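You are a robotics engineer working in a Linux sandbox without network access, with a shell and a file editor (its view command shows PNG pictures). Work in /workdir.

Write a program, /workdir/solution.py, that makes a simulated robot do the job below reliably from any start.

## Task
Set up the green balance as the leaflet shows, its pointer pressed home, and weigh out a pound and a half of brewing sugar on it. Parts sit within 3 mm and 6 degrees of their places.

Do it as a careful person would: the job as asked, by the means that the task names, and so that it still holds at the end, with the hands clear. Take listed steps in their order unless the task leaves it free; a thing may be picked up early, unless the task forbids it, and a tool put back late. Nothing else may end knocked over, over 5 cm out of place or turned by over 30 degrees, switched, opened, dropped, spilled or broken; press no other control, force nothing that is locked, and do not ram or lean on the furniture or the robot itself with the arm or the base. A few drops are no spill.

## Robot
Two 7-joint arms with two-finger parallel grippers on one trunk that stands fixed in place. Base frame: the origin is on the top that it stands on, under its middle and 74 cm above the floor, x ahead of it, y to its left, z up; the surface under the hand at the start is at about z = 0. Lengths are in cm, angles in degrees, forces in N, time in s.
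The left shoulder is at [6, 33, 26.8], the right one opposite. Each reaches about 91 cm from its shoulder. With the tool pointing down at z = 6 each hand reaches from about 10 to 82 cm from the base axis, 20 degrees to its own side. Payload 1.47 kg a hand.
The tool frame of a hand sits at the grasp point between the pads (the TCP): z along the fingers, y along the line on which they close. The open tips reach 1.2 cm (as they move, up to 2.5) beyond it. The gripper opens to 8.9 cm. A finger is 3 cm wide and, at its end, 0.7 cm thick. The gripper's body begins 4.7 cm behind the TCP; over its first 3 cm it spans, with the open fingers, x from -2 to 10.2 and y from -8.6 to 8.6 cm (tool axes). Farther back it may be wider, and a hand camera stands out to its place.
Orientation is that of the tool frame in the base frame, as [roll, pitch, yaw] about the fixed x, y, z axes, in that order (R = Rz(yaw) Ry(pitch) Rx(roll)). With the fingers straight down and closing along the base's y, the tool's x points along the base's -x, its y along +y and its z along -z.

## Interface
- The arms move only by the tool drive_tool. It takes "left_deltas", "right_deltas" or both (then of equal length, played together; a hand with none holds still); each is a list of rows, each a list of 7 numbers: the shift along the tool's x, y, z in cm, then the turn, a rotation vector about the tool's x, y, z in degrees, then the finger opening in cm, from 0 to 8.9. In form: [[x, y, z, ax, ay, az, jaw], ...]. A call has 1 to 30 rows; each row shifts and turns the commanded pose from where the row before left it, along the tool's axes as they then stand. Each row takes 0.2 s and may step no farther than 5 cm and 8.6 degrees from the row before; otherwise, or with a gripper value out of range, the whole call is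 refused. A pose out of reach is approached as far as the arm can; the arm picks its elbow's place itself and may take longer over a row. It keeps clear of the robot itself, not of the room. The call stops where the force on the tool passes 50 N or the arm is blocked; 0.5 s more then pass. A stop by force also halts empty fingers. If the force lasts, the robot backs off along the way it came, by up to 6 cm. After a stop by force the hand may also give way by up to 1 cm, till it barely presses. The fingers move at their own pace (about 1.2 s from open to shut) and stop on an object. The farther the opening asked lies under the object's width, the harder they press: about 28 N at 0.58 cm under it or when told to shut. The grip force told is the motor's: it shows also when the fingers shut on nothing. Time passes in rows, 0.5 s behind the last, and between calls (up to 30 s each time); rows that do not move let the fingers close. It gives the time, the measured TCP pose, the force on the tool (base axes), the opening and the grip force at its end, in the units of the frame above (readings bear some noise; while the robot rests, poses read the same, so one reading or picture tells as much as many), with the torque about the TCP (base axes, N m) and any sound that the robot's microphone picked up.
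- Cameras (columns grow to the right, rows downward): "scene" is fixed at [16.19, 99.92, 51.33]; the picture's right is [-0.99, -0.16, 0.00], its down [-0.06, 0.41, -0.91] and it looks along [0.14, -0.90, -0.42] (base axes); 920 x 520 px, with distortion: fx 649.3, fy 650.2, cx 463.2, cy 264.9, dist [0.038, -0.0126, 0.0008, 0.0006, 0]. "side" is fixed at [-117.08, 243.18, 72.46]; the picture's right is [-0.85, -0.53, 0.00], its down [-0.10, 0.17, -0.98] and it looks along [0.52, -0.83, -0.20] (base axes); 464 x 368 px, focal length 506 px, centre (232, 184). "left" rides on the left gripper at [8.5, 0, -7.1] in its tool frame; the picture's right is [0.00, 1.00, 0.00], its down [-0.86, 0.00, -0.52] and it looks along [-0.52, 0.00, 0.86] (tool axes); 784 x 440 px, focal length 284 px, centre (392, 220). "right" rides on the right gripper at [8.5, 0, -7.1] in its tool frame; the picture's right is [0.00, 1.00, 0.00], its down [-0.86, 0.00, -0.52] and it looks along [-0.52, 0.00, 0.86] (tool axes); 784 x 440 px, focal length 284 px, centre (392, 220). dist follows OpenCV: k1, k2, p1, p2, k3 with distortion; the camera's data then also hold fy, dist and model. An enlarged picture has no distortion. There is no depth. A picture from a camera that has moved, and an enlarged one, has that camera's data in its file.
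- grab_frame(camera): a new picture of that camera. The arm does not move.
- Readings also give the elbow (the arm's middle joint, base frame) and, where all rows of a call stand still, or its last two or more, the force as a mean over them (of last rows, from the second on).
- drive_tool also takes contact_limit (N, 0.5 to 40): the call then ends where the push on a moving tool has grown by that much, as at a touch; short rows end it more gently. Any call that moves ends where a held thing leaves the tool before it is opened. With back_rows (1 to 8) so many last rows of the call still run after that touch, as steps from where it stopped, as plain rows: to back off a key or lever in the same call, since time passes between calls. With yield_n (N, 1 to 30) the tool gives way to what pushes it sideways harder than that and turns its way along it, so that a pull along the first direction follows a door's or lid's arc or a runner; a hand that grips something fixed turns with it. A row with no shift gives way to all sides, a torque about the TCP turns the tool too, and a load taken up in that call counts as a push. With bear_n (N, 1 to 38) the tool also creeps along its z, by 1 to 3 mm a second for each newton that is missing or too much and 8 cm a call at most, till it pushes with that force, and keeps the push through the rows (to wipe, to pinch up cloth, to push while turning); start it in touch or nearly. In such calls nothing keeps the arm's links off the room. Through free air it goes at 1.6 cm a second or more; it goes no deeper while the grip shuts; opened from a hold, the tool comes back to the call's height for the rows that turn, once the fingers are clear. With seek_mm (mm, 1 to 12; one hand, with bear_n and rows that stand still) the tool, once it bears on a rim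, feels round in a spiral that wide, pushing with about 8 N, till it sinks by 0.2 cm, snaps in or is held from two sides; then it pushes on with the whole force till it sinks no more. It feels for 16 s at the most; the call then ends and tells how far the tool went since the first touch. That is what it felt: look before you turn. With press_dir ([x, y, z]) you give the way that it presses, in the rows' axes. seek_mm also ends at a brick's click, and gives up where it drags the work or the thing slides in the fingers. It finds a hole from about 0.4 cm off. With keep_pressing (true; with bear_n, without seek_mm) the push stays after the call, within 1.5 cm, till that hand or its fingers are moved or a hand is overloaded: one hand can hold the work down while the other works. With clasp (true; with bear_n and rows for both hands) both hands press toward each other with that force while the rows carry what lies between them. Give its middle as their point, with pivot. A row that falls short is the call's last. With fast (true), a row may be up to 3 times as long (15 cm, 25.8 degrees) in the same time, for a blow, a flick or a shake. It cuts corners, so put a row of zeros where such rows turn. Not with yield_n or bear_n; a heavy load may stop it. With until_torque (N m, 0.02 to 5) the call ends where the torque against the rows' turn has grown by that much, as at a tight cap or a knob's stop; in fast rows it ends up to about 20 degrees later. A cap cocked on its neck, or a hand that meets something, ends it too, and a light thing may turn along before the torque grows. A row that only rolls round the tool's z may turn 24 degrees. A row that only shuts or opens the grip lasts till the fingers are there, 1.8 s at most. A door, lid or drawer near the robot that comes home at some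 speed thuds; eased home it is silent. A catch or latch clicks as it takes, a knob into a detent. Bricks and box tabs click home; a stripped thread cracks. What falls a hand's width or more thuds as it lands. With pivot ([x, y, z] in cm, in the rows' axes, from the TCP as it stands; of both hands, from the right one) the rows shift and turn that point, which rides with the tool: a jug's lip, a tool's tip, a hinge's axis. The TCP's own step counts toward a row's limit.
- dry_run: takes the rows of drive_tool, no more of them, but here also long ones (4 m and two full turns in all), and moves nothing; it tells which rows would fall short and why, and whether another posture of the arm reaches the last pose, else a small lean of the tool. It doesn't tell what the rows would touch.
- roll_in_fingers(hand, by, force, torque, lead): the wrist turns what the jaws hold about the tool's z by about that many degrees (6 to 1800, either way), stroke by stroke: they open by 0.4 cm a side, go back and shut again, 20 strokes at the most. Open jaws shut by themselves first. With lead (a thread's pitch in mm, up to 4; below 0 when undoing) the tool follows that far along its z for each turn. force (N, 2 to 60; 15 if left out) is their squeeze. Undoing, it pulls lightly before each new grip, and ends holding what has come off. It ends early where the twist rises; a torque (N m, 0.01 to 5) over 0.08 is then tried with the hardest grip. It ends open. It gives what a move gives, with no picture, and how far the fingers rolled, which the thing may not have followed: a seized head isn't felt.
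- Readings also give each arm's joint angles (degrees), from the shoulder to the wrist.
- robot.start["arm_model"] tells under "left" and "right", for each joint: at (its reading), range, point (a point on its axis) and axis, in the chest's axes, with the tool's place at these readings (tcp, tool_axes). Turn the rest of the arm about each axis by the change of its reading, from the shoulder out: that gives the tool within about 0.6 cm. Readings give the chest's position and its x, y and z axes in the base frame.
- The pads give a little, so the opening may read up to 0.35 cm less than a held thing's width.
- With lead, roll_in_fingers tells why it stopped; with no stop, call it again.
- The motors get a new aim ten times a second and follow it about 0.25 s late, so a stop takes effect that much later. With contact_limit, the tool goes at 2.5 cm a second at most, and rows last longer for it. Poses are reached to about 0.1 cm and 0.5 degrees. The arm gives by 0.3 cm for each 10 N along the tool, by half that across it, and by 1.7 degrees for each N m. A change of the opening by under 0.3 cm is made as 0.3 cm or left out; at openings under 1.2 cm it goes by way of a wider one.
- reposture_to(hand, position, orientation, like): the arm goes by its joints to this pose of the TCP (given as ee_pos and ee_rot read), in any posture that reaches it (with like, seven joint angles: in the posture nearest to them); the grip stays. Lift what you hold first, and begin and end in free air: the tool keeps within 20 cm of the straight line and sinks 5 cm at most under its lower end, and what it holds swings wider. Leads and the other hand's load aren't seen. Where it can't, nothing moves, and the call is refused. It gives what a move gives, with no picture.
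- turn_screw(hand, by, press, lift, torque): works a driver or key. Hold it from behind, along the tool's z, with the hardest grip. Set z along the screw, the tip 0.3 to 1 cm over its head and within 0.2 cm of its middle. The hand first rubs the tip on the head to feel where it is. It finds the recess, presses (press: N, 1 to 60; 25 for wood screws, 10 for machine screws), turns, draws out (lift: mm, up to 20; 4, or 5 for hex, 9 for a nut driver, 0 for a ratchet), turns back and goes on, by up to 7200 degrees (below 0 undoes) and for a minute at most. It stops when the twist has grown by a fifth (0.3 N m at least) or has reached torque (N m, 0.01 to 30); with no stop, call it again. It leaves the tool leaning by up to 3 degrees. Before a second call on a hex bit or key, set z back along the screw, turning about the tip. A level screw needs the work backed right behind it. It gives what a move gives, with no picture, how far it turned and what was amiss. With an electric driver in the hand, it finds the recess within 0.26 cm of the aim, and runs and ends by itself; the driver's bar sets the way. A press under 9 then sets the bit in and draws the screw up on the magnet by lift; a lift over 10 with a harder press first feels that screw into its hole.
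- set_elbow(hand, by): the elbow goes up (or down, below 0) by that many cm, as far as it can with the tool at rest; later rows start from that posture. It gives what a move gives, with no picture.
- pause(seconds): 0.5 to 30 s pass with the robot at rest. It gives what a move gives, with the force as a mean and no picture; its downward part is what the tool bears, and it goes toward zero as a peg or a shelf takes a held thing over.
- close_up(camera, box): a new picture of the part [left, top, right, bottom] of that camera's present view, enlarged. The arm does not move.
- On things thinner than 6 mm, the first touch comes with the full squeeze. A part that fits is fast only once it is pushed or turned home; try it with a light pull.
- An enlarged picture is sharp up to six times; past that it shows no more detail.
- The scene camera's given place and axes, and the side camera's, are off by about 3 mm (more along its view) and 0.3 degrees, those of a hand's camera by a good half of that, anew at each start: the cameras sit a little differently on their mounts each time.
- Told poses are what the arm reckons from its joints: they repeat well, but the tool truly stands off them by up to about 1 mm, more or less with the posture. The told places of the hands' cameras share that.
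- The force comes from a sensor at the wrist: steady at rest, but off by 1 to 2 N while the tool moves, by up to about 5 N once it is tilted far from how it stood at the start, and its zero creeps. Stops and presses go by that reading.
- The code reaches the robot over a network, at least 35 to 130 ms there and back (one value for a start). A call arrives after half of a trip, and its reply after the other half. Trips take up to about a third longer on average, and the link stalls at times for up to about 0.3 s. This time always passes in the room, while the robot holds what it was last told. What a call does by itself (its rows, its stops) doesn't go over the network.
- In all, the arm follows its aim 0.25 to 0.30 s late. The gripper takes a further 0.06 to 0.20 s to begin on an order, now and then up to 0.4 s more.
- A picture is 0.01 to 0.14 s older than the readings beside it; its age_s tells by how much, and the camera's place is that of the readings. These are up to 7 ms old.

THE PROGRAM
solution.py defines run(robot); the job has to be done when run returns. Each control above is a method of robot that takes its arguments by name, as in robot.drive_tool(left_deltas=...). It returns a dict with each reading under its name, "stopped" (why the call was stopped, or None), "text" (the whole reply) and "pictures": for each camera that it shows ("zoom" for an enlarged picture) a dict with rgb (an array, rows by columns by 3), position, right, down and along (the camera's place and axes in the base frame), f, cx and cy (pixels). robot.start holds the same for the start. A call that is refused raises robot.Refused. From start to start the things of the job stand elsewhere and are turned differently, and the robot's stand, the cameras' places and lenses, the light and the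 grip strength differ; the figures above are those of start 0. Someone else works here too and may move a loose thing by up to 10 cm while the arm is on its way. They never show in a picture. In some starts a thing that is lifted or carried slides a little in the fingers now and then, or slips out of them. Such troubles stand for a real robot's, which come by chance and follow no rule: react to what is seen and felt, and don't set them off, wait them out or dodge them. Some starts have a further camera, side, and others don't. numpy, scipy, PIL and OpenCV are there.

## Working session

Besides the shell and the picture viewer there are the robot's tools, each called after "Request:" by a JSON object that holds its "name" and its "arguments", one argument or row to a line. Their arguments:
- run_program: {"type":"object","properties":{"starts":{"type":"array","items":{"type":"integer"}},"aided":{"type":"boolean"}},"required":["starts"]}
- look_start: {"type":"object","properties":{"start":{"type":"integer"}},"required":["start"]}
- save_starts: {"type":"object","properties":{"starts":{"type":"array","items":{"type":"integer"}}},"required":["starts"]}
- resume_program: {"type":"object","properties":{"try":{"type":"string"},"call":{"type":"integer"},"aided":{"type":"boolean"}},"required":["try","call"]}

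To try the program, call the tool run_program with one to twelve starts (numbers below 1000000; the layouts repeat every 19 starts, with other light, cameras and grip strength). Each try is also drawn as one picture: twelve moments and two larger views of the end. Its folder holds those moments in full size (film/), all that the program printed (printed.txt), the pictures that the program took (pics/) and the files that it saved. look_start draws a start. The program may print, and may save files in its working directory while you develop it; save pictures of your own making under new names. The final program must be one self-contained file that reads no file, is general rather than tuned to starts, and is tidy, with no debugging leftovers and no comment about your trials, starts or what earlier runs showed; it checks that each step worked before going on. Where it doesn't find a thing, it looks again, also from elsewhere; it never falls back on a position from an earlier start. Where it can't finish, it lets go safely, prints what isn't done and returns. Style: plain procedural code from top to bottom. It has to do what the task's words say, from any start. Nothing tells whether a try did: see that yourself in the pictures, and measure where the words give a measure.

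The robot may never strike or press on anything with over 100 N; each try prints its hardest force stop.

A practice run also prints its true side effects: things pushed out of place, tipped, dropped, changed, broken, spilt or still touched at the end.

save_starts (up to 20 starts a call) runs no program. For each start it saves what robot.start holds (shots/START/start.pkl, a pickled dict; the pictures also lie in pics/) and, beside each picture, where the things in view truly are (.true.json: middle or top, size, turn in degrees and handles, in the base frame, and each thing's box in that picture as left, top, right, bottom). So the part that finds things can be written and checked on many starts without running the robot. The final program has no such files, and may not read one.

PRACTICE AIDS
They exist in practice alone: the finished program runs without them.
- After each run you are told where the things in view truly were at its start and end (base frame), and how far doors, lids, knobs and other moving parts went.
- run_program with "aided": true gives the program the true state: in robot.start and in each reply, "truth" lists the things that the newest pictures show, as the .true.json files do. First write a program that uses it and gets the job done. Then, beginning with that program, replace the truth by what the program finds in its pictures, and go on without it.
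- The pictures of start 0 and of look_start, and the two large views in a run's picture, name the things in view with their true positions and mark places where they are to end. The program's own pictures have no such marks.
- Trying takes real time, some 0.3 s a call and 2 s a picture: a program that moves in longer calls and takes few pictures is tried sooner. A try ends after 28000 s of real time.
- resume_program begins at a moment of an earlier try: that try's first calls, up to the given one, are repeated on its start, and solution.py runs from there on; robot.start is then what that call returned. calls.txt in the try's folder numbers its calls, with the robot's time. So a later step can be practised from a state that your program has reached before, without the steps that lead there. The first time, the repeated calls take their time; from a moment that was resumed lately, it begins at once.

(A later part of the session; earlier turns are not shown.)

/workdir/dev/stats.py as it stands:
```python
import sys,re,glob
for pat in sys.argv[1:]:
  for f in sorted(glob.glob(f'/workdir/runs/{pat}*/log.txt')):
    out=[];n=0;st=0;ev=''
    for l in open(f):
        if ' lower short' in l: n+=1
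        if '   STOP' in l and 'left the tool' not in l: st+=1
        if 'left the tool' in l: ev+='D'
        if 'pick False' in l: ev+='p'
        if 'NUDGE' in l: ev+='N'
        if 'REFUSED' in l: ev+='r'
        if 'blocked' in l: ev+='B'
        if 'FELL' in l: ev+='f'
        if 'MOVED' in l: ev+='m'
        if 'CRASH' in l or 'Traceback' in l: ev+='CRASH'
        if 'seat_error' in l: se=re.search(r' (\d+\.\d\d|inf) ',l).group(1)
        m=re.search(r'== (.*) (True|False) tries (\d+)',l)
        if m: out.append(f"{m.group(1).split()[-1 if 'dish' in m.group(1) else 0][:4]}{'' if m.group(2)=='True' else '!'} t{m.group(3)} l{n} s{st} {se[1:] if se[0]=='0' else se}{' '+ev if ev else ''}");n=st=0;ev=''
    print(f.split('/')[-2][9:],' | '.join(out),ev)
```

Request:
{"name": "run_program", "arguments": {
  "starts": [114,115,116,117,119,120,122,124,127,128,129,130],
  "aided": true
}}

```text
start 114: the program ran to its end; ended at 1300 s after 822 calls; force stops 0; side effects: none; picture: runs/020_start114/film.png
truly, at the start (base frame, cm): scale plate middle [45.5, 12.5, 3.8], turned -90.0 degrees; round weight dish middle [22.9, 30.8, 1.8], turned 178.0 degrees; long brass pan middle [31.9, -20.8, 2.4], turned 92.0 degrees; one-pound weight middle [45.9, 39.0, 2.1], turned 12.0 degrees; half-pound weight middle [33.4, 45.4, 1.8], turned 142.0 degrees; half-pound brewing sugar pack middle [59.2, -27.3, 2.7], turned -27.0 degrees; half-pound brewing sugar pack middle [23.8, -30.4, 6.8], turned -35.0 degrees; half-pound brewing sugar pack middle [48.0, -14.7, 6.8], turned -109.0 degrees; red pointer middle [41.5, -8.5, 1.6], turned -121.0 degrees; weight spike middle [30.5, 15.0, 8.8], turned to -0.0 degrees (shut -5.0, open 5.0); pan cradle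 middle [30.5, -5.0, 8.5], turned to -0.0 degrees (shut -5.0, open 5.0); balance beam middle [30.5, 5.0, 6.7], turned to 0.0 degrees (shut -4.0, open 4.0); half-pound granulated sugar pack middle [47.5, -7.0, 5.7], turned -90.0 degrees; kitchen balance middle [30.5, 5.0, 5.3], turned -90.0 degrees; grey work board middle [35.5, 5.0, 1.1], turned -90.0 degrees; quarter-pound weight middle [47.0, 24.0, 1.8], turned -90.0 degrees
truly, at the end (base frame, cm): scale plate middle [33.3, 5.0, 11.3], turned -90.0 degrees; round weight dish middle [30.5, 15.0, 9.8], turned 147.0 degrees; long brass pan middle [30.5, -4.9, 10.3], turned 90.0 degrees; one-pound weight middle [30.6, 15.1, 10.6], turned -34.0 degrees; half-pound weight middle [30.5, 15.1, 12.9], turned 75.0 degrees; half-pound brewing sugar pack middle [24.6, -4.9, 15.1], turned -91.0 degrees; half-pound brewing sugar pack middle [36.6, -5.2, 15.1], turned -1.0 degrees; half-pound brewing sugar pack middle [30.6, -5.0, 15.1], turned -1.0 degrees; red pointer middle [30.5, 5.0, 10.1], turned -42.0 degrees; weight spike middle [30.5, 15.0, 8.8], turned to 0.3 degrees (shut -5.0, open 5.0); pan cradle middle [30.5, -5.0, 8.4], turned to 0.3 degrees (shut -5.0, open 5.0); quarter-pound weight middle [47.0, 24.0, 1.8], turned -90.0 degrees; half-pound granulated sugar pack middle [47.5, -7.0, 5.7], turned -90.0 degrees; balance beam middle [30.5, 5.0, 6.7], turned to -0.3 degrees (shut -4.0, open 4.0); kitchen balance middle [30.5, 5.0, 5.3], turned -90.0 degrees; grey work board middle [35.5, 5.0, 1.1], turned -90.0 degrees
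truly, parts that move: weight spike turns from -5 (shut) to 5 (open) degrees: -0 at the start, -4 to 4 on the way, 0.3 at the end; pan cradle turns from -5 (shut) to 5 (open) degrees: -0 at the start, -4 to 4 on the way, 0.3 at the end; balance beam turns from -4 (shut) to 4 (open) degrees: 0 at the start, -4 to 4 on the way, -0.3 at the end
The balance is set up and the sugar weighed out.

start 115: the program ran to its end; ended at 965 s after 634 calls; force stops 0; side effects: none; picture: runs/020_start115/film.png
truly, at the start (base frame, cm): scale plate middle [45.5, 12.5, 3.8], turned -90.0 degrees; round weight dish middle [21.9, 34.3, 1.8], turned 68.0 degrees; long brass pan middle [30.4, -17.9, 2.4], turned 91.0 degrees; one-pound weight middle [42.3, 44.5, 2.1], turned 171.0 degrees; half-pound weight middle [35.3, 37.8, 1.9], turned -179.0 degrees; half-pound brewing sugar pack middle [23.2, -26.2, 6.8], turned 75.0 degrees; half-pound brewing sugar pack middle [33.0, -31.8, 6.8], turned 10.0 degrees; half-pound brewing sugar pack middle [47.5, -16.5, 6.8], turned -90.0 degrees; red pointer middle [41.2, -10.8, 1.6], turned 59.0 degrees; pan cradle middle [30.5, -5.0, 8.5], turned to 0.0 degrees (shut -5.0, open 5.0); weight spike middle [30.5, 15.0, 8.8], turned to 0.0 degrees (shut -5.0, open 5.0); balance beam middle [30.5, 5.0, 6.7], turned to -0.0 degrees (shut -4.0, open 4.0); half-pound granulated sugar pack middle [47.5, -7.0, 5.7], turned -90.0 degrees; kitchen balance middle [30.5, 5.0, 5.3], turned -90.0 degrees; grey work board middle [35.5, 5.0, 1.1], turned -90.0 degrees; quarter-pound weight middle [47.0, 24.0, 1.8], turned -90.0 degrees
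truly, at the end (base frame, cm): scale plate middle [33.3, 4.9, 11.3], turned -90.0 degrees; round weight dish middle [30.5, 15.0, 9.8], turned 31.0 degrees; long brass pan middle [30.4, -5.0, 10.3], turned 90.0 degrees; one-pound weight middle [30.5, 15.1, 10.6], turned 112.0 degrees; half-pound weight middle [30.6, 15.0, 12.9], turned 131.0 degrees; half-pound brewing sugar pack middle [24.5, -5.1, 15.1], turned 90.0 degrees; half-pound brewing sugar pack middle [36.5, -5.0, 15.1], turned 89.0 degrees; half-pound brewing sugar pack middle [30.6, -4.9, 15.1], turned -90.0 degrees; red pointer middle [30.5, 5.0, 10.1], turned 121.0 degrees; weight spike middle [30.5, 15.0, 8.8], turned to 0.4 degrees (shut -5.0, open 5.0); pan cradle middle [30.5, -5.0, 8.4], turned to 0.4 degrees (shut -5.0, open 5.0); quarter-pound weight middle [47.0, 24.0, 1.8], turned -90.0 degrees; half-pound granulated sugar pack middle [47.5, -7.0, 5.7], turned -90.0 degrees; balance beam middle [30.5, 5.0, 6.7], turned to -0.4 degrees (shut -4.0, open 4.0); kitchen balance middle [30.5, 5.0, 5.3], turned -90.0 degrees; grey work board middle [35.5, 5.0, 1.1], turned -90.0 degrees
truly, parts that move: pan cradle turns from -5 (shut) to 5 (open) degrees: 0 at the start, -4 to 4 on the way, 0.4 at the end; weight spike turns from -5 (shut) to 5 (open) degrees: 0 at the start, -4 to 4 on the way, 0.4 at the end; balance beam turns from -4 (shut) to 4 (open) degrees: -0 at the start, -4 to 4 on the way, -0.4 at the end
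The balance is set up and the sugar weighed out.

start 116: the program ran to its end; ended at 1104 s after 738 calls; force stops 0; side effects: none; picture: runs/020_start116/film.png
truly, at the start (base frame, cm): scale plate middle [40.5, 17.5, 3.8], turned -90.0 degrees; round weight dish middle [20.3, 40.6, 1.8], turned -94.0 degrees; long brass pan middle [25.5, -11.5, 2.4], turned -90.0 degrees; one-pound weight middle [34.0, 32.5, 2.1], turned -90.0 degrees; half-pound weight middle [33.9, 40.1, 1.9], turned -36.0 degrees; half-pound brewing sugar pack middle [34.3, -28.8, 6.8], turned -85.0 degrees; half-pound brewing sugar pack middle [18.4, -24.3, 6.8], turned -90.0 degrees; half-pound brewing sugar pack middle [37.1, 6.3, 6.8], turned -26.0 degrees; red pointer middle [32.7, 20.6, 1.6], turned -117.0 degrees; half-pound granulated sugar pack middle [42.5, -2.0, 5.7], turned -90.0 degrees; weight spike middle [25.5, 20.0, 8.8], turned to 0.0 degrees (shut -5.0, open 5.0); balance leaflet middle [57.5, 10.0, 13.3], turned -90.0 degrees; pan cradle middle [25.5, 0.0, 8.5], turned to 0.0 degrees (shut -5.0, open 5.0); quarter-pound weight middle [42.0, 29.0, 1.8], turned -90.0 degrees; balance beam middle [25.5, 10.0, 6.7], turned to -0.0 degrees (shut -4.0, open 4.0); grey work board middle [30.5, 10.0, 1.1], turned -90.0 degrees
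truly, at the end (base frame, cm): scale plate middle [28.3, 10.0, 11.3], turned -90.0 degrees; round weight dish middle [25.5, 20.1, 9.8], turned -152.0 degrees; long brass pan middle [25.5, 0.0, 10.3], turned -94.0 degrees; one-pound weight middle [25.5, 20.1, 10.6], turned -124.0 degrees; half-pound weight middle [25.6, 20.0, 12.9], turned -90.0 degrees; half-pound brewing sugar pack middle [31.5, 0.1, 15.1], turned 0.0 degrees; half-pound brewing sugar pack middle [25.6, 0.1, 15.1], turned -90.0 degrees; half-pound brewing sugar pack middle [19.6, 0.0, 15.1], turned -90.0 degrees; red pointer middle [25.5, 10.0, 10.1], turned -152.0 degrees; weight spike middle [25.5, 20.0, 8.8], turned to 0.5 degrees (shut -5.0, open 5.0); pan cradle middle [25.5, 0.0, 8.4], turned to 0.5 degrees (shut -5.0, open 5.0); quarter-pound weight middle [42.0, 29.0, 1.8], turned -90.0 degrees; half-pound granulated sugar pack middle [42.5, -2.0, 5.7], turned -90.0 degrees; balance beam middle [25.5, 10.0, 6.7], turned to -0.5 degrees (shut -4.0, open 4.0); kitchen balance middle [25.5, 10.0, 5.3], turned -90.0 degrees; grey work board middle [30.5, 10.0, 1.1], turned -90.0 degrees
truly, parts that move: weight spike turns from -5 (shut) to 5 (open) degrees: 0 at the start, -4 to 4 on the way, 0.5 at the end; pan cradle turns from -5 (shut) to 5 (open) degrees: 0 at the start, -4 to 4 on the way, 0.5 at the end; balance beam turns from -4 (shut) to 4 (open) degrees: -0 at the start, -4 to 4 on the way, -0.5 at the end
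The balance is set up and the sugar weighed out.

start 117: the program ran to its end; ended at 1350 s after 888 calls; force stops 0; side effects: none; picture: runs/020_start117/film.png
truly, at the start (base frame, cm): scale plate middle [40.5, 7.5, 3.8], turned -90.0 degrees; round weight dish middle [23.4, 22.2, 1.8], turned -95.0 degrees; long brass pan middle [25.5, -21.5, 2.4], turned -90.0 degrees; one-pound weight middle [35.2, 32.8, 2.1], turned 73.0 degrees; half-pound weight middle [22.7, 33.9, 1.9], turned -17.0 degrees; half-pound brewing sugar pack middle [22.5, -34.4, 6.8], turned 143.0 degrees; half-pound brewing sugar pack middle [41.6, -37.1, 6.8], turned 117.0 degrees; half-pound brewing sugar pack middle [42.5, -21.5, 6.8], turned -90.0 degrees; red pointer middle [44.8, 3.2, 1.6], turned -36.0 degrees; weight spike middle [25.5, 10.0, 8.8], turned to 0.0 degrees (shut -5.0, open 5.0); pan cradle middle [25.5, -10.0, 8.5], turned to 0.0 degrees (shut -5.0, open 5.0); half-pound granulated sugar pack middle [42.5, -12.0, 5.7], turned -90.0 degrees; balance beam middle [25.5, 0.0, 6.7], turned to -0.0 degrees (shut -4.0, open 4.0); quarter-pound weight middle [42.0, 19.0, 1.8], turned -90.0 degrees; balance leaflet middle [57.5, 0.0, 13.3], turned -90.0 degrees; kitchen balance middle [25.5, 0.0, 5.3], turned -90.0 degrees
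truly, at the end (base frame, cm): scale plate middle [28.3, -0.1, 11.3], turned -90.0 degrees; round weight dish middle [25.5, 10.0, 9.8], turned -105.0 degrees; long brass pan middle [25.5, -10.0, 10.4], turned -90.0 degrees; one-pound weight middle [25.5, 10.0, 10.6], turned 30.0 degrees; half-pound weight middle [25.5, 9.9, 12.8], turned -67.0 degrees; half-pound brewing sugar pack middle [31.6, -10.1, 15.2], turned -180.0 degrees; half-pound brewing sugar pack middle [19.5, -10.1, 15.2], turned -180.0 degrees; half-pound brewing sugar pack middle [25.5, -10.1, 15.2], turned -91.0 degrees; red pointer middle [25.5, 0.0, 10.1], turned -110.0 degrees; weight spike middle [25.5, 10.0, 8.8], turned to 0.1 degrees (shut -5.0, open 5.0); pan cradle middle [25.5, -10.0, 8.5], turned to 0.1 degrees (shut -5.0, open 5.0); quarter-pound weight middle [42.0, 19.0, 1.8], turned -90.0 degrees; half-pound granulated sugar pack middle [42.5, -12.0, 5.7], turned -90.0 degrees; balance beam middle [25.5, 0.0, 6.7], turned to -0.1 degrees (shut -4.0, open 4.0); kitchen balance middle [25.5, 0.0, 5.3], turned -90.0 degrees; grey work board middle [30.5, 0.0, 1.1], turned -90.0 degrees
truly, parts that move: weight spike turns from -5 (shut) to 5 (open) degrees: 0 at the start, -4 to 4 on the way, 0.1 at the end; pan cradle turns from -5 (shut) to 5 (open) degrees: 0 at the start, -4 to 4 on the way, 0.1 at the end; balance beam turns from -4 (shut) to 4 (open) degrees: -0 at the start, -4 to 4 on the way, -0.1 at the end
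The balance is set up and the sugar weighed out.

start 119: the program ran to its end; ended at 849 s after 572 calls; force stops 0; side effects: none; picture: runs/020_start119/film.png
truly, at the start (base frame, cm): scale plate middle [45.5, 7.5, 3.8], turned -90.0 degrees; round weight dish middle [22.0, 27.0, 1.8], turned 101.0 degrees; long brass pan middle [30.5, -21.5, 2.4], turned -90.0 degrees; one-pound weight middle [39.8, 24.4, 2.1], turned 69.0 degrees; half-pound weight middle [40.0, 34.5, 1.9], turned 77.0 degrees; half-pound brewing sugar pack middle [47.2, -30.6, 6.8], turned 95.0 degrees; half-pound brewing sugar pack middle [38.6, -37.8, 6.8], turned -85.0 degrees; half-pound brewing sugar pack middle [48.3, -19.9, 6.8], turned -175.0 degrees; red pointer middle [47.7, -5.2, 1.6], turned 68.0 degrees; pan cradle middle [30.5, -10.0, 8.5], turned to -0.0 degrees (shut -5.0, open 5.0); weight spike middle [30.5, 10.0, 8.8], turned to -0.0 degrees (shut -5.0, open 5.0); half-pound granulated sugar pack middle [47.5, -12.0, 5.7], turned -90.0 degrees; balance beam middle [30.5, 0.0, 6.7], turned to 0.0 degrees (shut -4.0, open 4.0); quarter-pound weight middle [47.0, 19.0, 1.8], turned -90.0 degrees; kitchen balance middle [30.5, 0.0, 5.3], turned -90.0 degrees; grey work board middle [35.5, 0.0, 1.1], turned -90.0 degrees
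truly, at the end (base frame, cm): scale plate middle [33.3, 0.0, 11.3], turned -90.0 degrees; round weight dish middle [30.5, 10.0, 9.8], turned 83.0 degrees; long brass pan middle [30.4, -9.9, 10.3], turned -90.0 degrees; one-pound weight middle [30.5, 9.9, 10.6], turned 38.0 degrees; half-pound weight middle [30.5, 10.0, 12.9], turned 31.0 degrees; half-pound brewing sugar pack middle [24.5, -10.0, 15.1], turned 180.0 degrees; half-pound brewing sugar pack middle [36.5, -10.0, 15.1], turned -1.0 degrees; half-pound brewing sugar pack middle [30.5, -10.0, 15.1], turned -91.0 degrees; red pointer middle [30.5, 0.0, 10.1], turned 180.0 degrees; weight spike middle [30.5, 10.0, 8.8], turned to 0.4 degrees (shut -5.0, open 5.0); pan cradle middle [30.5, -10.0, 8.4], turned to 0.4 degrees (shut -5.0, open 5.0); quarter-pound weight middle [47.0, 19.0, 1.8], turned -90.0 degrees; half-pound granulated sugar pack middle [47.5, -12.0, 5.7], turned -90.0 degrees; balance beam middle [30.5, 0.0, 6.7], turned to -0.4 degrees (shut -4.0, open 4.0); kitchen balance middle [30.5, 0.0, 5.3], turned -90.0 degrees; grey work board middle [35.5, 0.0, 1.1], turned -90.0 degrees
truly, parts that move: pan cradle turns from -5 (shut) to 5 (open) degrees: -0 at the start, -4 to 4 on the way, 0.4 at the end; weight spike turns from -5 (shut) to 5 (open) degrees: -0 at the start, -4 to 4 on the way, 0.4 at the end; balance beam turns from -4 (shut) to 4 (open) degrees: 0 at the start, -4 to 4 on the way, -0.4 at the end
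The balance is set up and the sugar weighed out.

start 120: the program ran to its end; ended at 989 s after 644 calls; force stops 0; side effects: none; picture: runs/020_start120/film.png
truly, at the start (base frame, cm): scale plate middle [45.5, 2.5, 3.8], turned -90.0 degrees; round weight dish middle [46.4, 28.4, 1.8], turned -174.0 degrees; long brass pan middle [30.5, -26.5, 2.4], turned -90.0 degrees; one-pound weight middle [30.0, 14.2, 2.1], turned -120.0 degrees; half-pound weight middle [30.4, 23.2, 1.9], turned 148.0 degrees; half-pound brewing sugar pack middle [32.8, -39.0, 6.8], turned -147.0 degrees; half-pound brewing sugar pack middle [46.4, -42.7, 6.8], turned -171.0 degrees; half-pound brewing sugar pack middle [47.5, -26.5, 6.8], turned -90.0 degrees; red pointer middle [39.6, -5.5, 1.6], turned -136.0 degrees; pan cradle middle [30.5, -15.0, 8.5], turned to 0.0 degrees (shut -5.0, open 5.0); half-pound granulated sugar pack middle [47.5, -17.0, 5.7], turned -90.0 degrees; weight spike middle [30.5, 5.0, 8.8], turned to 0.0 degrees (shut -5.0, open 5.0); balance beam middle [30.5, -5.0, 6.7], turned to -0.0 degrees (shut -4.0, open 4.0); kitchen balance middle [30.5, -5.0, 5.3], turned -90.0 degrees; grey work board middle [35.5, -5.0, 1.1], turned -90.0 degrees; balance leaflet middle [62.5, -5.0, 13.3], turned -90.0 degrees
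truly, at the end (base frame, cm): scale plate middle [33.3, -5.0, 11.3], turned -91.0 degrees; round weight dish middle [30.5, 5.0, 9.8], turned 150.0 degrees; long brass pan middle [30.6, -15.0, 10.4], turned -90.0 degrees; one-pound weight middle [30.5, 4.9, 10.6], turned -128.0 degrees; half-pound weight middle [30.4, 4.9, 12.8], turned 116.0 degrees; half-pound brewing sugar pack middle [36.5, -15.0, 15.2], turned -91.0 degrees; half-pound brewing sugar pack middle [30.5, -15.0, 15.2], turned -90.0 degrees; half-pound brewing sugar pack middle [24.5, -15.1, 15.2], turned 0.0 degrees; red pointer middle [30.5, -5.0, 10.1], turned 166.0 degrees; weight spike middle [30.5, 5.0, 8.8], turned to 0.3 degrees (shut -5.0, open 5.0); pan cradle middle [30.5, -15.0, 8.4], turned to 0.3 degrees (shut -5.0, open 5.0); quarter-pound weight middle [47.0, 14.0, 1.8], turned -90.0 degrees; half-pound granulated sugar pack middle [47.5, -17.0, 5.7], turned -90.0 degrees; balance beam middle [30.5, -5.0, 6.7], turned to -0.3 degrees (shut -4.0, open 4.0); kitchen balance middle [30.5, -5.0, 5.3], turned -90.0 degrees; grey work board middle [35.5, -5.0, 1.1], turned -90.0 degrees
truly, parts that move: pan cradle turns from -5 (shut) to 5 (open) degrees: 0 at the start, -4 to 4 on the way, 0.3 at the end; weight spike turns from -5 (shut) to 5 (open) degrees: 0 at the start, -4 to 4 on the way, 0.3 at the end; balance beam turns from -4 (shut) to 4 (open) degrees: -0 at the start, -4 to 4 on the way, -0.3 at the end
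The balance is set up and the sugar weighed out.

start 122: the program ran to its end; ended at 979 s after 647 calls; force stops 0; side effects: none; picture: runs/020_start122/film.png
truly, at the start (base frame, cm): scale plate middle [45.5, 2.5, 3.8], turned -90.0 degrees; round weight dish middle [20.7, 22.2, 1.8], turned 112.0 degrees; long brass pan middle [30.5, -26.5, 2.4], turned -90.0 degrees; one-pound weight middle [39.0, 17.5, 2.1], turned -90.0 degrees; half-pound weight middle [48.0, 25.7, 1.9], turned -151.0 degrees; half-pound brewing sugar pack middle [36.1, -35.6, 6.8], turned -153.0 degrees; half-pound brewing sugar pack middle [45.8, -34.7, 6.8], turned 107.0 degrees; half-pound brewing sugar pack middle [46.6, -25.0, 6.8], turned -46.0 degrees; red pointer middle [42.3, 10.2, 1.6], turned -167.0 degrees; weight spike middle [30.5, 5.0, 8.8], turned to 0.0 degrees (shut -5.0, open 5.0); pan cradle middle [30.5, -15.0, 8.5], turned to 0.0 degrees (shut -5.0, open 5.0); balance beam middle [30.5, -5.0, 6.7], turned to -0.0 degrees (shut -4.0, open 4.0); half-pound granulated sugar pack middle [47.5, -17.0, 5.7], turned -90.0 degrees; quarter-pound weight middle [47.0, 14.0, 1.8], turned -90.0 degrees; kitchen balance middle [30.5, -5.0, 5.3], turned -90.0 degrees; grey work board middle [35.5, -5.0, 1.1], turned -90.0 degrees
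truly, at the end (base frame, cm): scale plate middle [33.3, -5.0, 11.3], turned -90.0 degrees; round weight dish middle [30.5, 5.1, 9.8], turned 133.0 degrees; long brass pan middle [30.6, -15.0, 10.3], turned -90.0 degrees; one-pound weight middle [30.5, 5.1, 10.6], turned -108.0 degrees; half-pound weight middle [30.5, 5.1, 12.9], turned 172.0 degrees; half-pound brewing sugar pack middle [36.6, -14.9, 15.1], turned -90.0 degrees; half-pound brewing sugar pack middle [30.5, -14.9, 15.1], turned 180.0 degrees; half-pound brewing sugar pack middle [24.6, -15.0, 15.1], turned 0.0 degrees; red pointer middle [30.5, -5.0, 10.1], turned -121.0 degrees; weight spike middle [30.5, 5.0, 8.8], turned to 0.3 degrees (shut -5.0, open 5.0); pan cradle middle [30.5, -15.0, 8.4], turned to 0.3 degrees (shut -5.0, open 5.0); quarter-pound weight middle [47.0, 14.0, 1.8], turned -90.0 degrees; half-pound granulated sugar pack middle [47.5, -17.0, 5.7], turned -90.0 degrees; balance beam middle [30.5, -5.0, 6.7], turned to -0.3 degrees (shut -4.0, open 4.0); kitchen balance middle [30.5, -5.0, 5.3], turned -90.0 degrees; grey work board middle [35.5, -5.0, 1.1], turned -90.0 degrees
truly, parts that move: weight spike turns from -5 (shut) to 5 (open) degrees: 0 at the start, -4 to 4 on the way, 0.3 at the end; pan cradle turns from -5 (shut) to 5 (open) degrees: 0 at the start, -4 to 4 on the way, 0.3 at the end; balance beam turns from -4 (shut) to 4 (open) degrees: -0 at the start, -4 to 4 on the way, -0.3 at the end
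The balance is set up and the sugar weighed out.

start 124: the program ran to its end; ended at 1046 s after 660 calls; force stops 0; side effects: none; picture: runs/020_start124/film.png
truly, at the start (base frame, cm): scale plate middle [40.5, 7.5, 3.8], turned -90.0 degrees; round weight dish middle [20.0, 21.1, 1.8], turned -80.0 degrees; long brass pan middle [17.7, -19.2, 2.4], turned 89.0 degrees; one-pound weight middle [21.6, 34.5, 2.1], turned -154.0 degrees; half-pound weight middle [32.8, 34.4, 1.9], turned 135.0 degrees; half-pound brewing sugar pack middle [21.3, -37.5, 6.8], turned 28.0 degrees; half-pound brewing sugar pack middle [34.6, -33.8, 6.8], turned -105.0 degrees; half-pound brewing sugar pack middle [34.6, -18.3, 6.8], turned 70.0 degrees; red pointer middle [40.5, -4.8, 1.6], turned 46.0 degrees; weight spike middle [25.5, 10.0, 8.8], turned to -0.0 degrees (shut -5.0, open 5.0); pan cradle middle [25.5, -10.0, 8.5], turned to -0.0 degrees (shut -5.0, open 5.0); half-pound granulated sugar pack middle [42.5, -12.0, 5.7], turned -90.0 degrees; balance beam middle [25.5, 0.0, 6.7], turned to 0.0 degrees (shut -4.0, open 4.0); balance leaflet middle [58.2, 1.1, 13.3], turned -90.0 degrees; quarter-pound weight middle [42.0, 19.0, 1.8], turned -90.0 degrees; kitchen balance middle [25.5, 0.0, 5.3], turned -90.0 degrees
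truly, at the end (base frame, cm): scale plate middle [28.3, 0.0, 11.3], turned -90.0 degrees; round weight dish middle [25.5, 10.0, 9.8], turned -90.0 degrees; long brass pan middle [25.4, -10.0, 10.4], turned 90.0 degrees; one-pound weight middle [25.4, 10.0, 10.6], turned -177.0 degrees; half-pound weight middle [25.5, 10.0, 12.8], turned 87.0 degrees; half-pound brewing sugar pack middle [19.5, -10.0, 15.2], turned 91.0 degrees; half-pound brewing sugar pack middle [25.6, -10.0, 15.2], turned -89.0 degrees; half-pound brewing sugar pack middle [31.5, -10.0, 15.2], turned 90.0 degrees; red pointer middle [25.5, 0.0, 10.1], turned -117.0 degrees; weight spike middle [25.5, 10.0, 8.8], turned to 0.1 degrees (shut -5.0, open 5.0); pan cradle middle [25.5, -10.0, 8.5], turned to 0.1 degrees (shut -5.0, open 5.0); quarter-pound weight middle [42.0, 19.0, 1.8], turned -90.0 degrees; half-pound granulated sugar pack middle [42.5, -12.0, 5.7], turned -90.0 degrees; balance beam middle [25.5, 0.0, 6.7], turned to -0.1 degrees (shut -4.0, open 4.0); kitchen balance middle [25.5, 0.0, 5.3], turned -90.0 degrees; grey work board middle [30.5, 0.0, 1.1], turned -90.0 degrees
truly, parts that move: weight spike turns from -5 (shut) to 5 (open) degrees: -0 at the start, -4 to 3.3 on the way, 0.1 at the end; pan cradle turns from -5 (shut) to 5 (open) degrees: -0 at the start, -4 to 3.3 on the way, 0.1 at the end; balance beam turns from -4 (shut) to 4 (open) degrees: 0 at the start, -3.3 to 4 on the way, -0.1 at the end
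The balance is set up and the sugar weighed out.

start 127: the program ran to its end; ended at 1169 s after 765 calls; force stops 0; side effects: none; picture: runs/020_start127/film.png
truly, at the start (base frame, cm): scale plate middle [45.5, 17.5, 3.8], turned -90.0 degrees; round weight dish middle [26.1, 39.7, 1.8], turned -81.0 degrees; long brass pan middle [30.5, -11.5, 2.4], turned -90.0 degrees; one-pound weight middle [30.7, 29.0, 2.1], turned -118.0 degrees; half-pound weight middle [43.5, 44.3, 1.9], turned -41.0 degrees; half-pound brewing sugar pack middle [25.6, -25.9, 6.8], turned -173.0 degrees; half-pound brewing sugar pack middle [46.4, -21.7, 6.8], turned -19.0 degrees; half-pound brewing sugar pack middle [46.5, -11.3, 6.8], turned 149.0 degrees; red pointer middle [50.1, 2.8, 1.6], turned -145.0 degrees; pan cradle middle [30.5, 0.0, 8.5], turned to -0.0 degrees (shut -5.0, open 5.0); half-pound granulated sugar pack middle [47.5, -2.0, 5.7], turned -90.0 degrees; weight spike middle [30.5, 20.0, 8.8], turned to -0.0 degrees (shut -5.0, open 5.0); balance beam middle [30.5, 10.0, 6.7], turned to 0.0 degrees (shut -4.0, open 4.0); kitchen balance middle [30.5, 10.0, 5.3], turned -90.0 degrees; grey work board middle [35.5, 10.0, 1.1], turned -90.0 degrees; quarter-pound weight middle [47.0, 29.0, 1.8], turned -90.0 degrees
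truly, at the end (base frame, cm): scale plate middle [33.3, 9.9, 11.3], turned -90.0 degrees; round weight dish middle [30.5, 20.0, 9.8], turned -126.0 degrees; long brass pan middle [30.5, 0.1, 10.4], turned -90.0 degrees; one-pound weight middle [30.4, 20.0, 10.6], turned -116.0 degrees; half-pound weight middle [30.5, 20.1, 12.8], turned -87.0 degrees; half-pound brewing sugar pack middle [36.6, 0.1, 15.2], turned 180.0 degrees; half-pound brewing sugar pack middle [24.5, 0.1, 15.2], turned 0.0 degrees; half-pound brewing sugar pack middle [30.5, 0.0, 15.2], turned 179.0 degrees; red pointer middle [30.5, 10.0, 10.1], turned -167.0 degrees; weight spike middle [30.5, 20.0, 8.8], turned to 0.2 degrees (shut -5.0, open 5.0); pan cradle middle [30.5, 0.0, 8.4], turned to 0.2 degrees (shut -5.0, open 5.0); quarter-pound weight middle [47.0, 29.0, 1.8], turned -90.0 degrees; half-pound granulated sugar pack middle [47.5, -2.0, 5.7], turned -90.0 degrees; balance beam middle [30.5, 10.0, 6.7], turned to -0.2 degrees (shut -4.0, open 4.0); kitchen balance middle [30.5, 10.0, 5.3], turned -90.0 degrees; grey work board middle [35.5, 10.0, 1.1], turned -90.0 degrees
truly, parts that move: pan cradle turns from -5 (shut) to 5 (open) degrees: -0 at the start, -4 to 3.4 on the way, 0.2 at the end; weight spike turns from -5 (shut) to 5 (open) degrees: -0 at the start, -4 to 3.4 on the way, 0.2 at the end; balance beam turns from -4 (shut) to 4 (open) degrees: 0 at the start, -3.4 to 4 on the way, -0.2 at the end
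The balance is set up and the sugar weighed out.

start 128: the program ran to its end; ended at 916 s after 597 calls; force stops 0; side effects: none; picture: runs/020_start128/film.png
truly, at the start (base frame, cm): scale plate middle [45.5, 7.5, 3.8], turned -90.0 degrees; round weight dish middle [19.8, 29.3, 1.8], turned -39.0 degrees; long brass pan middle [23.0, -22.6, 2.4], turned -69.0 degrees; one-pound weight middle [31.7, 27.4, 2.1], turned 79.0 degrees; half-pound weight middle [35.0, 41.1, 1.6], turned 178.0 degrees; half-pound brewing sugar pack middle [41.1, -37.7, 6.8], turned 41.0 degrees; half-pound brewing sugar pack middle [31.6, -39.5, 6.8], turned -76.0 degrees; half-pound brewing sugar pack middle [46.1, -20.0, 6.8], turned -90.0 degrees; red pointer middle [48.4, 12.4, 1.6], turned 164.0 degrees; weight spike middle [30.5, 10.0, 8.8], turned to -0.0 degrees (shut -5.0, open 5.0); quarter-pound weight middle [47.0, 19.0, 1.8], turned -90.0 degrees; pan cradle middle [30.5, -10.0, 8.5], turned to -0.0 degrees (shut -5.0, open 5.0); balance beam middle [30.5, 0.0, 6.7], turned to 0.0 degrees (shut -4.0, open 4.0); half-pound granulated sugar pack middle [47.5, -12.0, 5.7], turned -90.0 degrees; kitchen balance middle [30.5, 0.0, 5.3], turned -90.0 degrees; balance leaflet middle [62.5, 0.0, 13.3], turned -90.0 degrees
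truly, at the end (base frame, cm): scale plate middle [33.3, 0.0, 11.3], turned -90.0 degrees; round weight dish middle [30.5, 9.9, 9.8], turned -62.0 degrees; long brass pan middle [30.4, -9.9, 10.3], turned -90.0 degrees; one-pound weight middle [30.5, 10.1, 10.6], turned 53.0 degrees; half-pound weight middle [30.6, 10.1, 12.9], turned 117.0 degrees; half-pound brewing sugar pack middle [30.6, -10.0, 15.1], turned 90.0 degrees; half-pound brewing sugar pack middle [24.5, -10.0, 15.1], turned -1.0 degrees; half-pound brewing sugar pack middle [36.6, -10.0, 15.1], turned -91.0 degrees; red pointer middle [30.5, 0.0, 10.1], turned -121.0 degrees; weight spike middle [30.5, 10.0, 8.8], turned to 0.4 degrees (shut -5.0, open 5.0); pan cradle middle [30.5, -10.0, 8.4], turned to 0.4 degrees (shut -5.0, open 5.0); quarter-pound weight middle [47.0, 19.0, 1.8], turned -90.0 degrees; half-pound granulated sugar pack middle [47.5, -12.0, 5.7], turned -90.0 degrees; balance beam middle [30.5, 0.0, 6.7], turned to -0.4 degrees (shut -4.0, open 4.0); kitchen balance middle [30.5, 0.0, 5.3], turned -90.0 degrees; grey work board middle [35.5, 0.0, 1.1], turned -90.0 degrees
truly, parts that move: weight spike turns from -5 (shut) to 5 (open) degrees: -0 at the start, -4 to 4 on the way, 0.4 at the end; pan cradle turns from -5 (shut) to 5 (open) degrees: -0 at the start, -4 to 4 on the way, 0.4 at the end; balance beam turns from -4 (shut) to 4 (open) degrees: 0 at the start, -4 to 4 on the way, -0.4 at the end
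The balance is set up and the sugar weighed out.

start 129: the program ran to its end; ended at 1214 s after 751 calls; force stops 0; side effects: none; picture: runs/020_start129/film.png
truly, at the start (base frame, cm): scale plate middle [45.5, 17.5, 3.8], turned -90.0 degrees; round weight dish middle [27.0, 42.7, 1.8], turned 114.0 degrees; long brass pan middle [18.4, -2.8, 2.2], turned -8.0 degrees; one-pound weight middle [48.7, 36.3, 2.1], turned 122.0 degrees; half-pound weight middle [37.9, 49.1, 1.9], turned -41.0 degrees; half-pound brewing sugar pack middle [26.2, -22.5, 6.8], turned -76.0 degrees; half-pound brewing sugar pack middle [48.1, -18.9, 6.8], turned -167.0 degrees; half-pound brewing sugar pack middle [37.9, -11.3, 6.8], turned -2.0 degrees; red pointer middle [49.0, 10.2, 1.6], turned -56.0 degrees; half-pound granulated sugar pack middle [47.5, -2.0, 5.7], turned -90.0 degrees; weight spike middle [30.5, 20.0, 8.8], turned to 0.0 degrees (shut -5.0, open 5.0); pan cradle middle [30.5, 0.0, 8.5], turned to 0.0 degrees (shut -5.0, open 5.0); balance leaflet middle [62.5, 10.0, 13.3], turned -90.0 degrees; balance beam middle [30.5, 10.0, 6.7], turned to -0.0 degrees (shut -4.0, open 4.0); quarter-pound weight middle [47.0, 29.0, 1.8], turned -90.0 degrees; kitchen balance middle [30.5, 10.0, 5.3], turned -90.0 degrees
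truly, at the end (base frame, cm): scale plate middle [33.3, 9.9, 11.3], turned -90.0 degrees; round weight dish middle [30.5, 20.1, 9.8], turned 62.0 degrees; long brass pan middle [30.4, 0.1, 10.3], turned -90.0 degrees; one-pound weight middle [30.4, 20.1, 10.6], turned 90.0 degrees; half-pound weight middle [30.5, 20.0, 12.9], turned -102.0 degrees; half-pound brewing sugar pack middle [30.5, 0.1, 15.1], turned -1.0 degrees; half-pound brewing sugar pack middle [24.6, 0.1, 15.1], turned -90.0 degrees; half-pound brewing sugar pack middle [36.6, 0.1, 15.1], turned 1.0 degrees; red pointer middle [30.5, 10.0, 10.1], turned -167.0 degrees; weight spike middle [30.5, 20.0, 8.8], turned to 0.3 degrees (shut -5.0, open 5.0); pan cradle middle [30.5, 0.0, 8.4], turned to 0.3 degrees (shut -5.0, open 5.0); quarter-pound weight middle [47.0, 29.0, 1.8], turned -90.0 degrees; half-pound granulated sugar pack middle [47.5, -2.0, 5.7], turned -90.0 degrees; balance beam middle [30.5, 10.0, 6.7], turned to -0.3 degrees (shut -4.0, open 4.0); kitchen balance middle [30.5, 10.0, 5.3], turned -90.0 degrees; grey work board middle [35.5, 10.0, 1.1], turned -90.0 degrees
truly, parts that move: weight spike turns from -5 (shut) to 5 (open) degrees: 0 at the start, -4 to 3.5 on the way, 0.3 at the end; pan cradle turns from -5 (shut) to 5 (open) degrees: 0 at the start, -4 to 3.5 on the way, 0.3 at the end; balance beam turns from -4 (shut) to 4 (open) degrees: -0 at the start, -3.5 to 4 on the way, -0.3 at the end
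The balance is set up and the sugar weighed out.

start 130: the program ran to its end; ended at 966 s after 647 calls; force stops 0; side effects: none; picture: runs/020_start130/film.png
truly, at the start (base frame, cm): scale plate middle [45.5, 7.5, 3.8], turned -90.0 degrees; round weight dish middle [21.6, 21.1, 1.8], turned -146.0 degrees; long brass pan middle [30.5, -21.5, 2.4], turned -90.0 degrees; one-pound weight middle [47.3, 26.5, 2.1], turned -84.0 degrees; half-pound weight middle [40.2, 31.5, 1.9], turned -94.0 degrees; half-pound brewing sugar pack middle [24.2, -35.2, 6.8], turned -31.0 degrees; half-pound brewing sugar pack middle [39.2, -35.9, 6.8], turned 81.0 degrees; half-pound brewing sugar pack middle [47.5, -21.5, 6.8], turned -90.0 degrees; red pointer middle [42.8, -17.4, 1.6], turned -8.0 degrees; weight spike middle [30.5, 10.0, 8.8], turned to 0.0 degrees (shut -5.0, open 5.0); half-pound granulated sugar pack middle [47.5, -12.0, 5.7], turned -90.0 degrees; pan cradle middle [30.5, -10.0, 8.5], turned to 0.0 degrees (shut -5.0, open 5.0); balance beam middle [30.5, 0.0, 6.7], turned to -0.0 degrees (shut -4.0, open 4.0); kitchen balance middle [30.5, 0.0, 5.3], turned -90.0 degrees; quarter-pound weight middle [47.0, 19.0, 1.8], turned -90.0 degrees; grey work board middle [35.5, 0.0, 1.1], turned -90.0 degrees
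truly, at the end (base frame, cm): scale plate middle [33.3, -0.1, 11.3], turned -91.0 degrees; round weight dish middle [30.5, 10.0, 9.8], turned -144.0 degrees; long brass pan middle [30.5, -9.9, 10.4], turned -90.0 degrees; one-pound weight middle [30.5, 10.1, 10.6], turned -120.0 degrees; half-pound weight middle [30.5, 10.1, 12.8], turned -130.0 degrees; half-pound brewing sugar pack middle [36.6, -10.2, 15.1], turned 0.0 degrees; half-pound brewing sugar pack middle [30.6, -10.0, 15.2], turned 179.0 degrees; half-pound brewing sugar pack middle [24.5, -10.0, 15.2], turned -1.0 degrees; red pointer middle [30.5, 0.0, 10.1], turned 136.0 degrees; weight spike middle [30.5, 10.0, 8.8], turned to 0.3 degrees (shut -5.0, open 5.0); pan cradle middle [30.5, -10.0, 8.4], turned to 0.3 degrees (shut -5.0, open 5.0); quarter-pound weight middle [47.0, 19.0, 1.8], turned -90.0 degrees; half-pound granulated sugar pack middle [47.5, -12.0, 5.7], turned -90.0 degrees; balance beam middle [30.5, 0.0, 6.7], turned to -0.3 degrees (shut -4.0, open 4.0); kitchen balance middle [30.5, 0.0, 5.3], turned -90.0 degrees; grey work board middle [35.5, 0.0, 1.1], turned -90.0 degrees
truly, parts that move: weight spike turns from -5 (shut) to 5 (open) degrees: 0 at the start, -4 to 4 on the way, 0.3 at the end; pan cradle turns from -5 (shut) to 5 (open) degrees: 0 at the start, -4 to 4 on the way, 0.3 at the end; balance beam turns from -4 (shut) to 4 (open) degrees: -0 at the start, -4 to 4 on the way, -0.3 at the end
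The balance is set up and the sugar weighed out.
```

```bash
cd /workdir/dev; python stats.py 020; echo; for s in 114 115 116 117 119 120 122 124 127 128 129 130; do echo -n "$s: "; grep -B7 "== press" ../runs/020_start$s/log.txt | grep -E " (12|20|28|38|3)$" | sed -E 's/^\[[0-9]+\] +(left|right) //; s/ +/ /g' | tail -2 | tr '\n' '|'; echo; done; ls ../runs/020_start114
```

```text
114 scal t1 l1 s1 .28 | poin! t2 l2 s8 inf N | poin t3 l5 s4 .27 | dish t1 l1 s4 .24 | pan t1 l1 s0 .50 | one- t1 l2 s8 .20 | half t1 l6 s5 .23 | firs t1 l1 s0 .41 | seco t1 l1 s0 .27 | thir t2 l2 s0 .24 
115 scal t1 l1 s1 .29 | poin t2 l2 s0 .29 | dish t1 l1 s1 .29 | pan t1 l1 s0 .84 | one- t1 l1 s2 .16 | half t1 l1 s0 .11 | firs t1 l1 s0 .28 | seco t1 l1 s0 .27 | thir t1 l1 s0 .21 
116 scal t1 l1 s1 .20 | poin t2 l2 s0 .31 r | dish t1 l1 s1 .16 | pan t1 l1 s0 .56 | one- t1 l1 s3 .15 | half t1 l1 s1 .16 | firs t2 l1 s1 .14 | seco t1 l1 s0 .03 | thir t1 l1 s0 .05 
117 scal t1 l1 s1 .29 | poin t4 l19 s18 .30 | dish t1 l1 s3 .08 | pan t1 l1 s0 .40 | one- t1 l1 s0 .12 | half t1 l1 s0 .25 | firs t1 l1 s4 .15 | seco t1 l1 s3 .33 | thir t1 l1 s0 .38 
119 scal t1 l1 s1 .19 | poin t1 l1 s0 .31 | dish t1 l1 s0 .11 | pan t1 l1 s0 .39 | one- t1 l1 s1 .28 | half t1 l1 s1 .22 | firs t1 l1 s0 .08 | seco t1 l1 s1 .24 | thir t1 l1 s0 .28 
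120 scal t1 l1 s1 .09 | poin t2 l2 s0 .35 | dish t1 l1 s0 .09 | pan t1 l1 s0 .34 | one- t1 l1 s0 .28 | half t1 l1 s1 .26 | firs t1 l1 s1 .07 | seco t1 l1 s1 .26 | thir t1 l1 s0 .20 
122 scal t1 l1 s0 .68 | poin t1 l1 s0 .29 | dish t2 l1 s1 .10 | pan t1 l1 s0 .57 | one- t1 l1 s0 .10 | half t1 l1 s0 .17 | firs t1 l1 s1 .09 | seco t1 l1 s0 .07 | thir t1 l1 s0 .61 
124 scal t1 l1 s1 .26 | poin t1 l5 s4 .29 | dish t1 l1 s0 .25 | pan t1 l1 s0 1.09 | one- t2 l1 s0 .17 p | half t1 l1 s0 .12 | firs t1 l1 s1 .20 | seco t1 l1 s1 .26 | thir t1 l1 s0 .35 
127 scal t1 l1 s1 .32 | poin t2 l2 s1 .31 | dish t1 l1 s3 .18 | pan t2 l1 s0 .47 Dp | one- t1 l1 s0 .19 | half t1 l1 s0 .16 | firs t1 l1 s1 .16 | seco t1 l1 s0 .26 | thir t2 l1 s0 .27 D 
128 scal t1 l1 s0 .17 | poin t1 l5 s4 .24 | dish t1 l1 s0 .30 | pan t1 l1 s0 .72 | one- t1 l1 s2 .14 | half t1 l1 s0 .17 | firs t1 l1 s0 .14 | seco t1 l1 s0 .23 | thir t1 l1 s0 .25 
129 scal t1 l1 s0 .33 | poin t2 l4 s3 .30 rrrrrr | dish t1 l1 s0 .14 | pan t2 l1 s2 .34 rrrrrBBB | one- t1 l1 s3 .26 | half t1 l1 s1 .10 | firs t1 l1 s0 .16 | seco t1 l1 s1 .21 | thir t1 l1 s0 .26 
130 scal t1 l1 s0 .26 | poin t2 l4 s2 .27 | dish t1 l1 s4 .09 | pan t1 l1 s0 .48 | one- t1 l1 s0 .19 | half t1 l1 s1 .14 | firs t1 l1 s1 .31 | seco t1 l1 s1 .24 | thir t1 l1 s0 .70 

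114: [30.68, 4.85, 12.19] F [-5.8, 7.0, 28.5] w 0.44 snap 28|[30.53, 5.07, 12.21] F [0.8, -1.6, 2.1] w 0.44 3|
115: [30.79, 4.78, 12.21] F [-6.4, 7.2, 28.5] w 0.44 snap 28|[30.62, 4.93, 12.19] F [2.2, -1.2, 2.4] w 0.44 3|
116: [25.59, 9.82, 12.29] F [-4.4, 5.8, 20.5] w 0.45 snap 20|[25.49, 9.98, 12.29] F [-0.8, 0.7, 3.3] w 0.45 3|
117: [25.61, -0.15, 12.24] F [-4.7, 6.1, 21.8] w 0.44 snap 20|[25.59, -0.04, 12.27] F [0.9, -0.4, 3.0] w 0.44 3|
119: [30.61, -0.17, 12.21] F [-6.0, 7.8, 27.6] w 0.45 snap 28|[30.52, 0.05, 12.23] F [0.8, -1.4, 2.2] w 0.45 3|
120: [30.6, -5.12, 12.26] F [-5.5, 6.2, 20.7] w 0.46 snap 20|[30.52, -4.94, 12.27] F [-0.2, -1.2, 2.3] w 0.46 3|
122: [30.66, -5.22, 12.21] F [-6.5, 10.0, 28.9] w 0.44 snap 28|[30.5, -5.01, 12.21] F [-0.2, -1.1, 2.0] w 0.44 3|
124: [25.6, -0.17, 12.26] F [-1.9, 1.9, 11.3] w 0.44 snap 12|[25.55, -0.01, 12.24] F [-1.0, -1.2, 2.7] w 0.44 3|
127: [30.59, 9.88, 12.29] F [-6.0, 2.8, 19.0] w 0.45 snap 20|[30.54, 10.01, 12.29] F [-1.0, 0.7, 4.8] w 0.45 3|
128: [30.71, -0.17, 12.22] F [-5.6, 8.1, 27.4] w 0.44 snap 28|[30.59, -0.02, 12.24] F [0.9, 1.1, 4.2] w 0.44 3|
129: [30.71, 9.89, 12.25] F [-7.5, 4.6, 27.1] w 0.43 snap 28|[30.5, 10.11, 12.28] F [1.8, 0.9, 2.3] w 0.43 3|
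130: [30.57, -0.23, 12.31] F [-4.6, 5.3, 19.7] w 0.44 snap 20|[30.47, -0.1, 12.32] F [-0.7, 0.4, 3.1] w 0.44 3|
calls.txt
film
film.png
log.txt
pics
printed.txt
rec.pkl
solution.py
```

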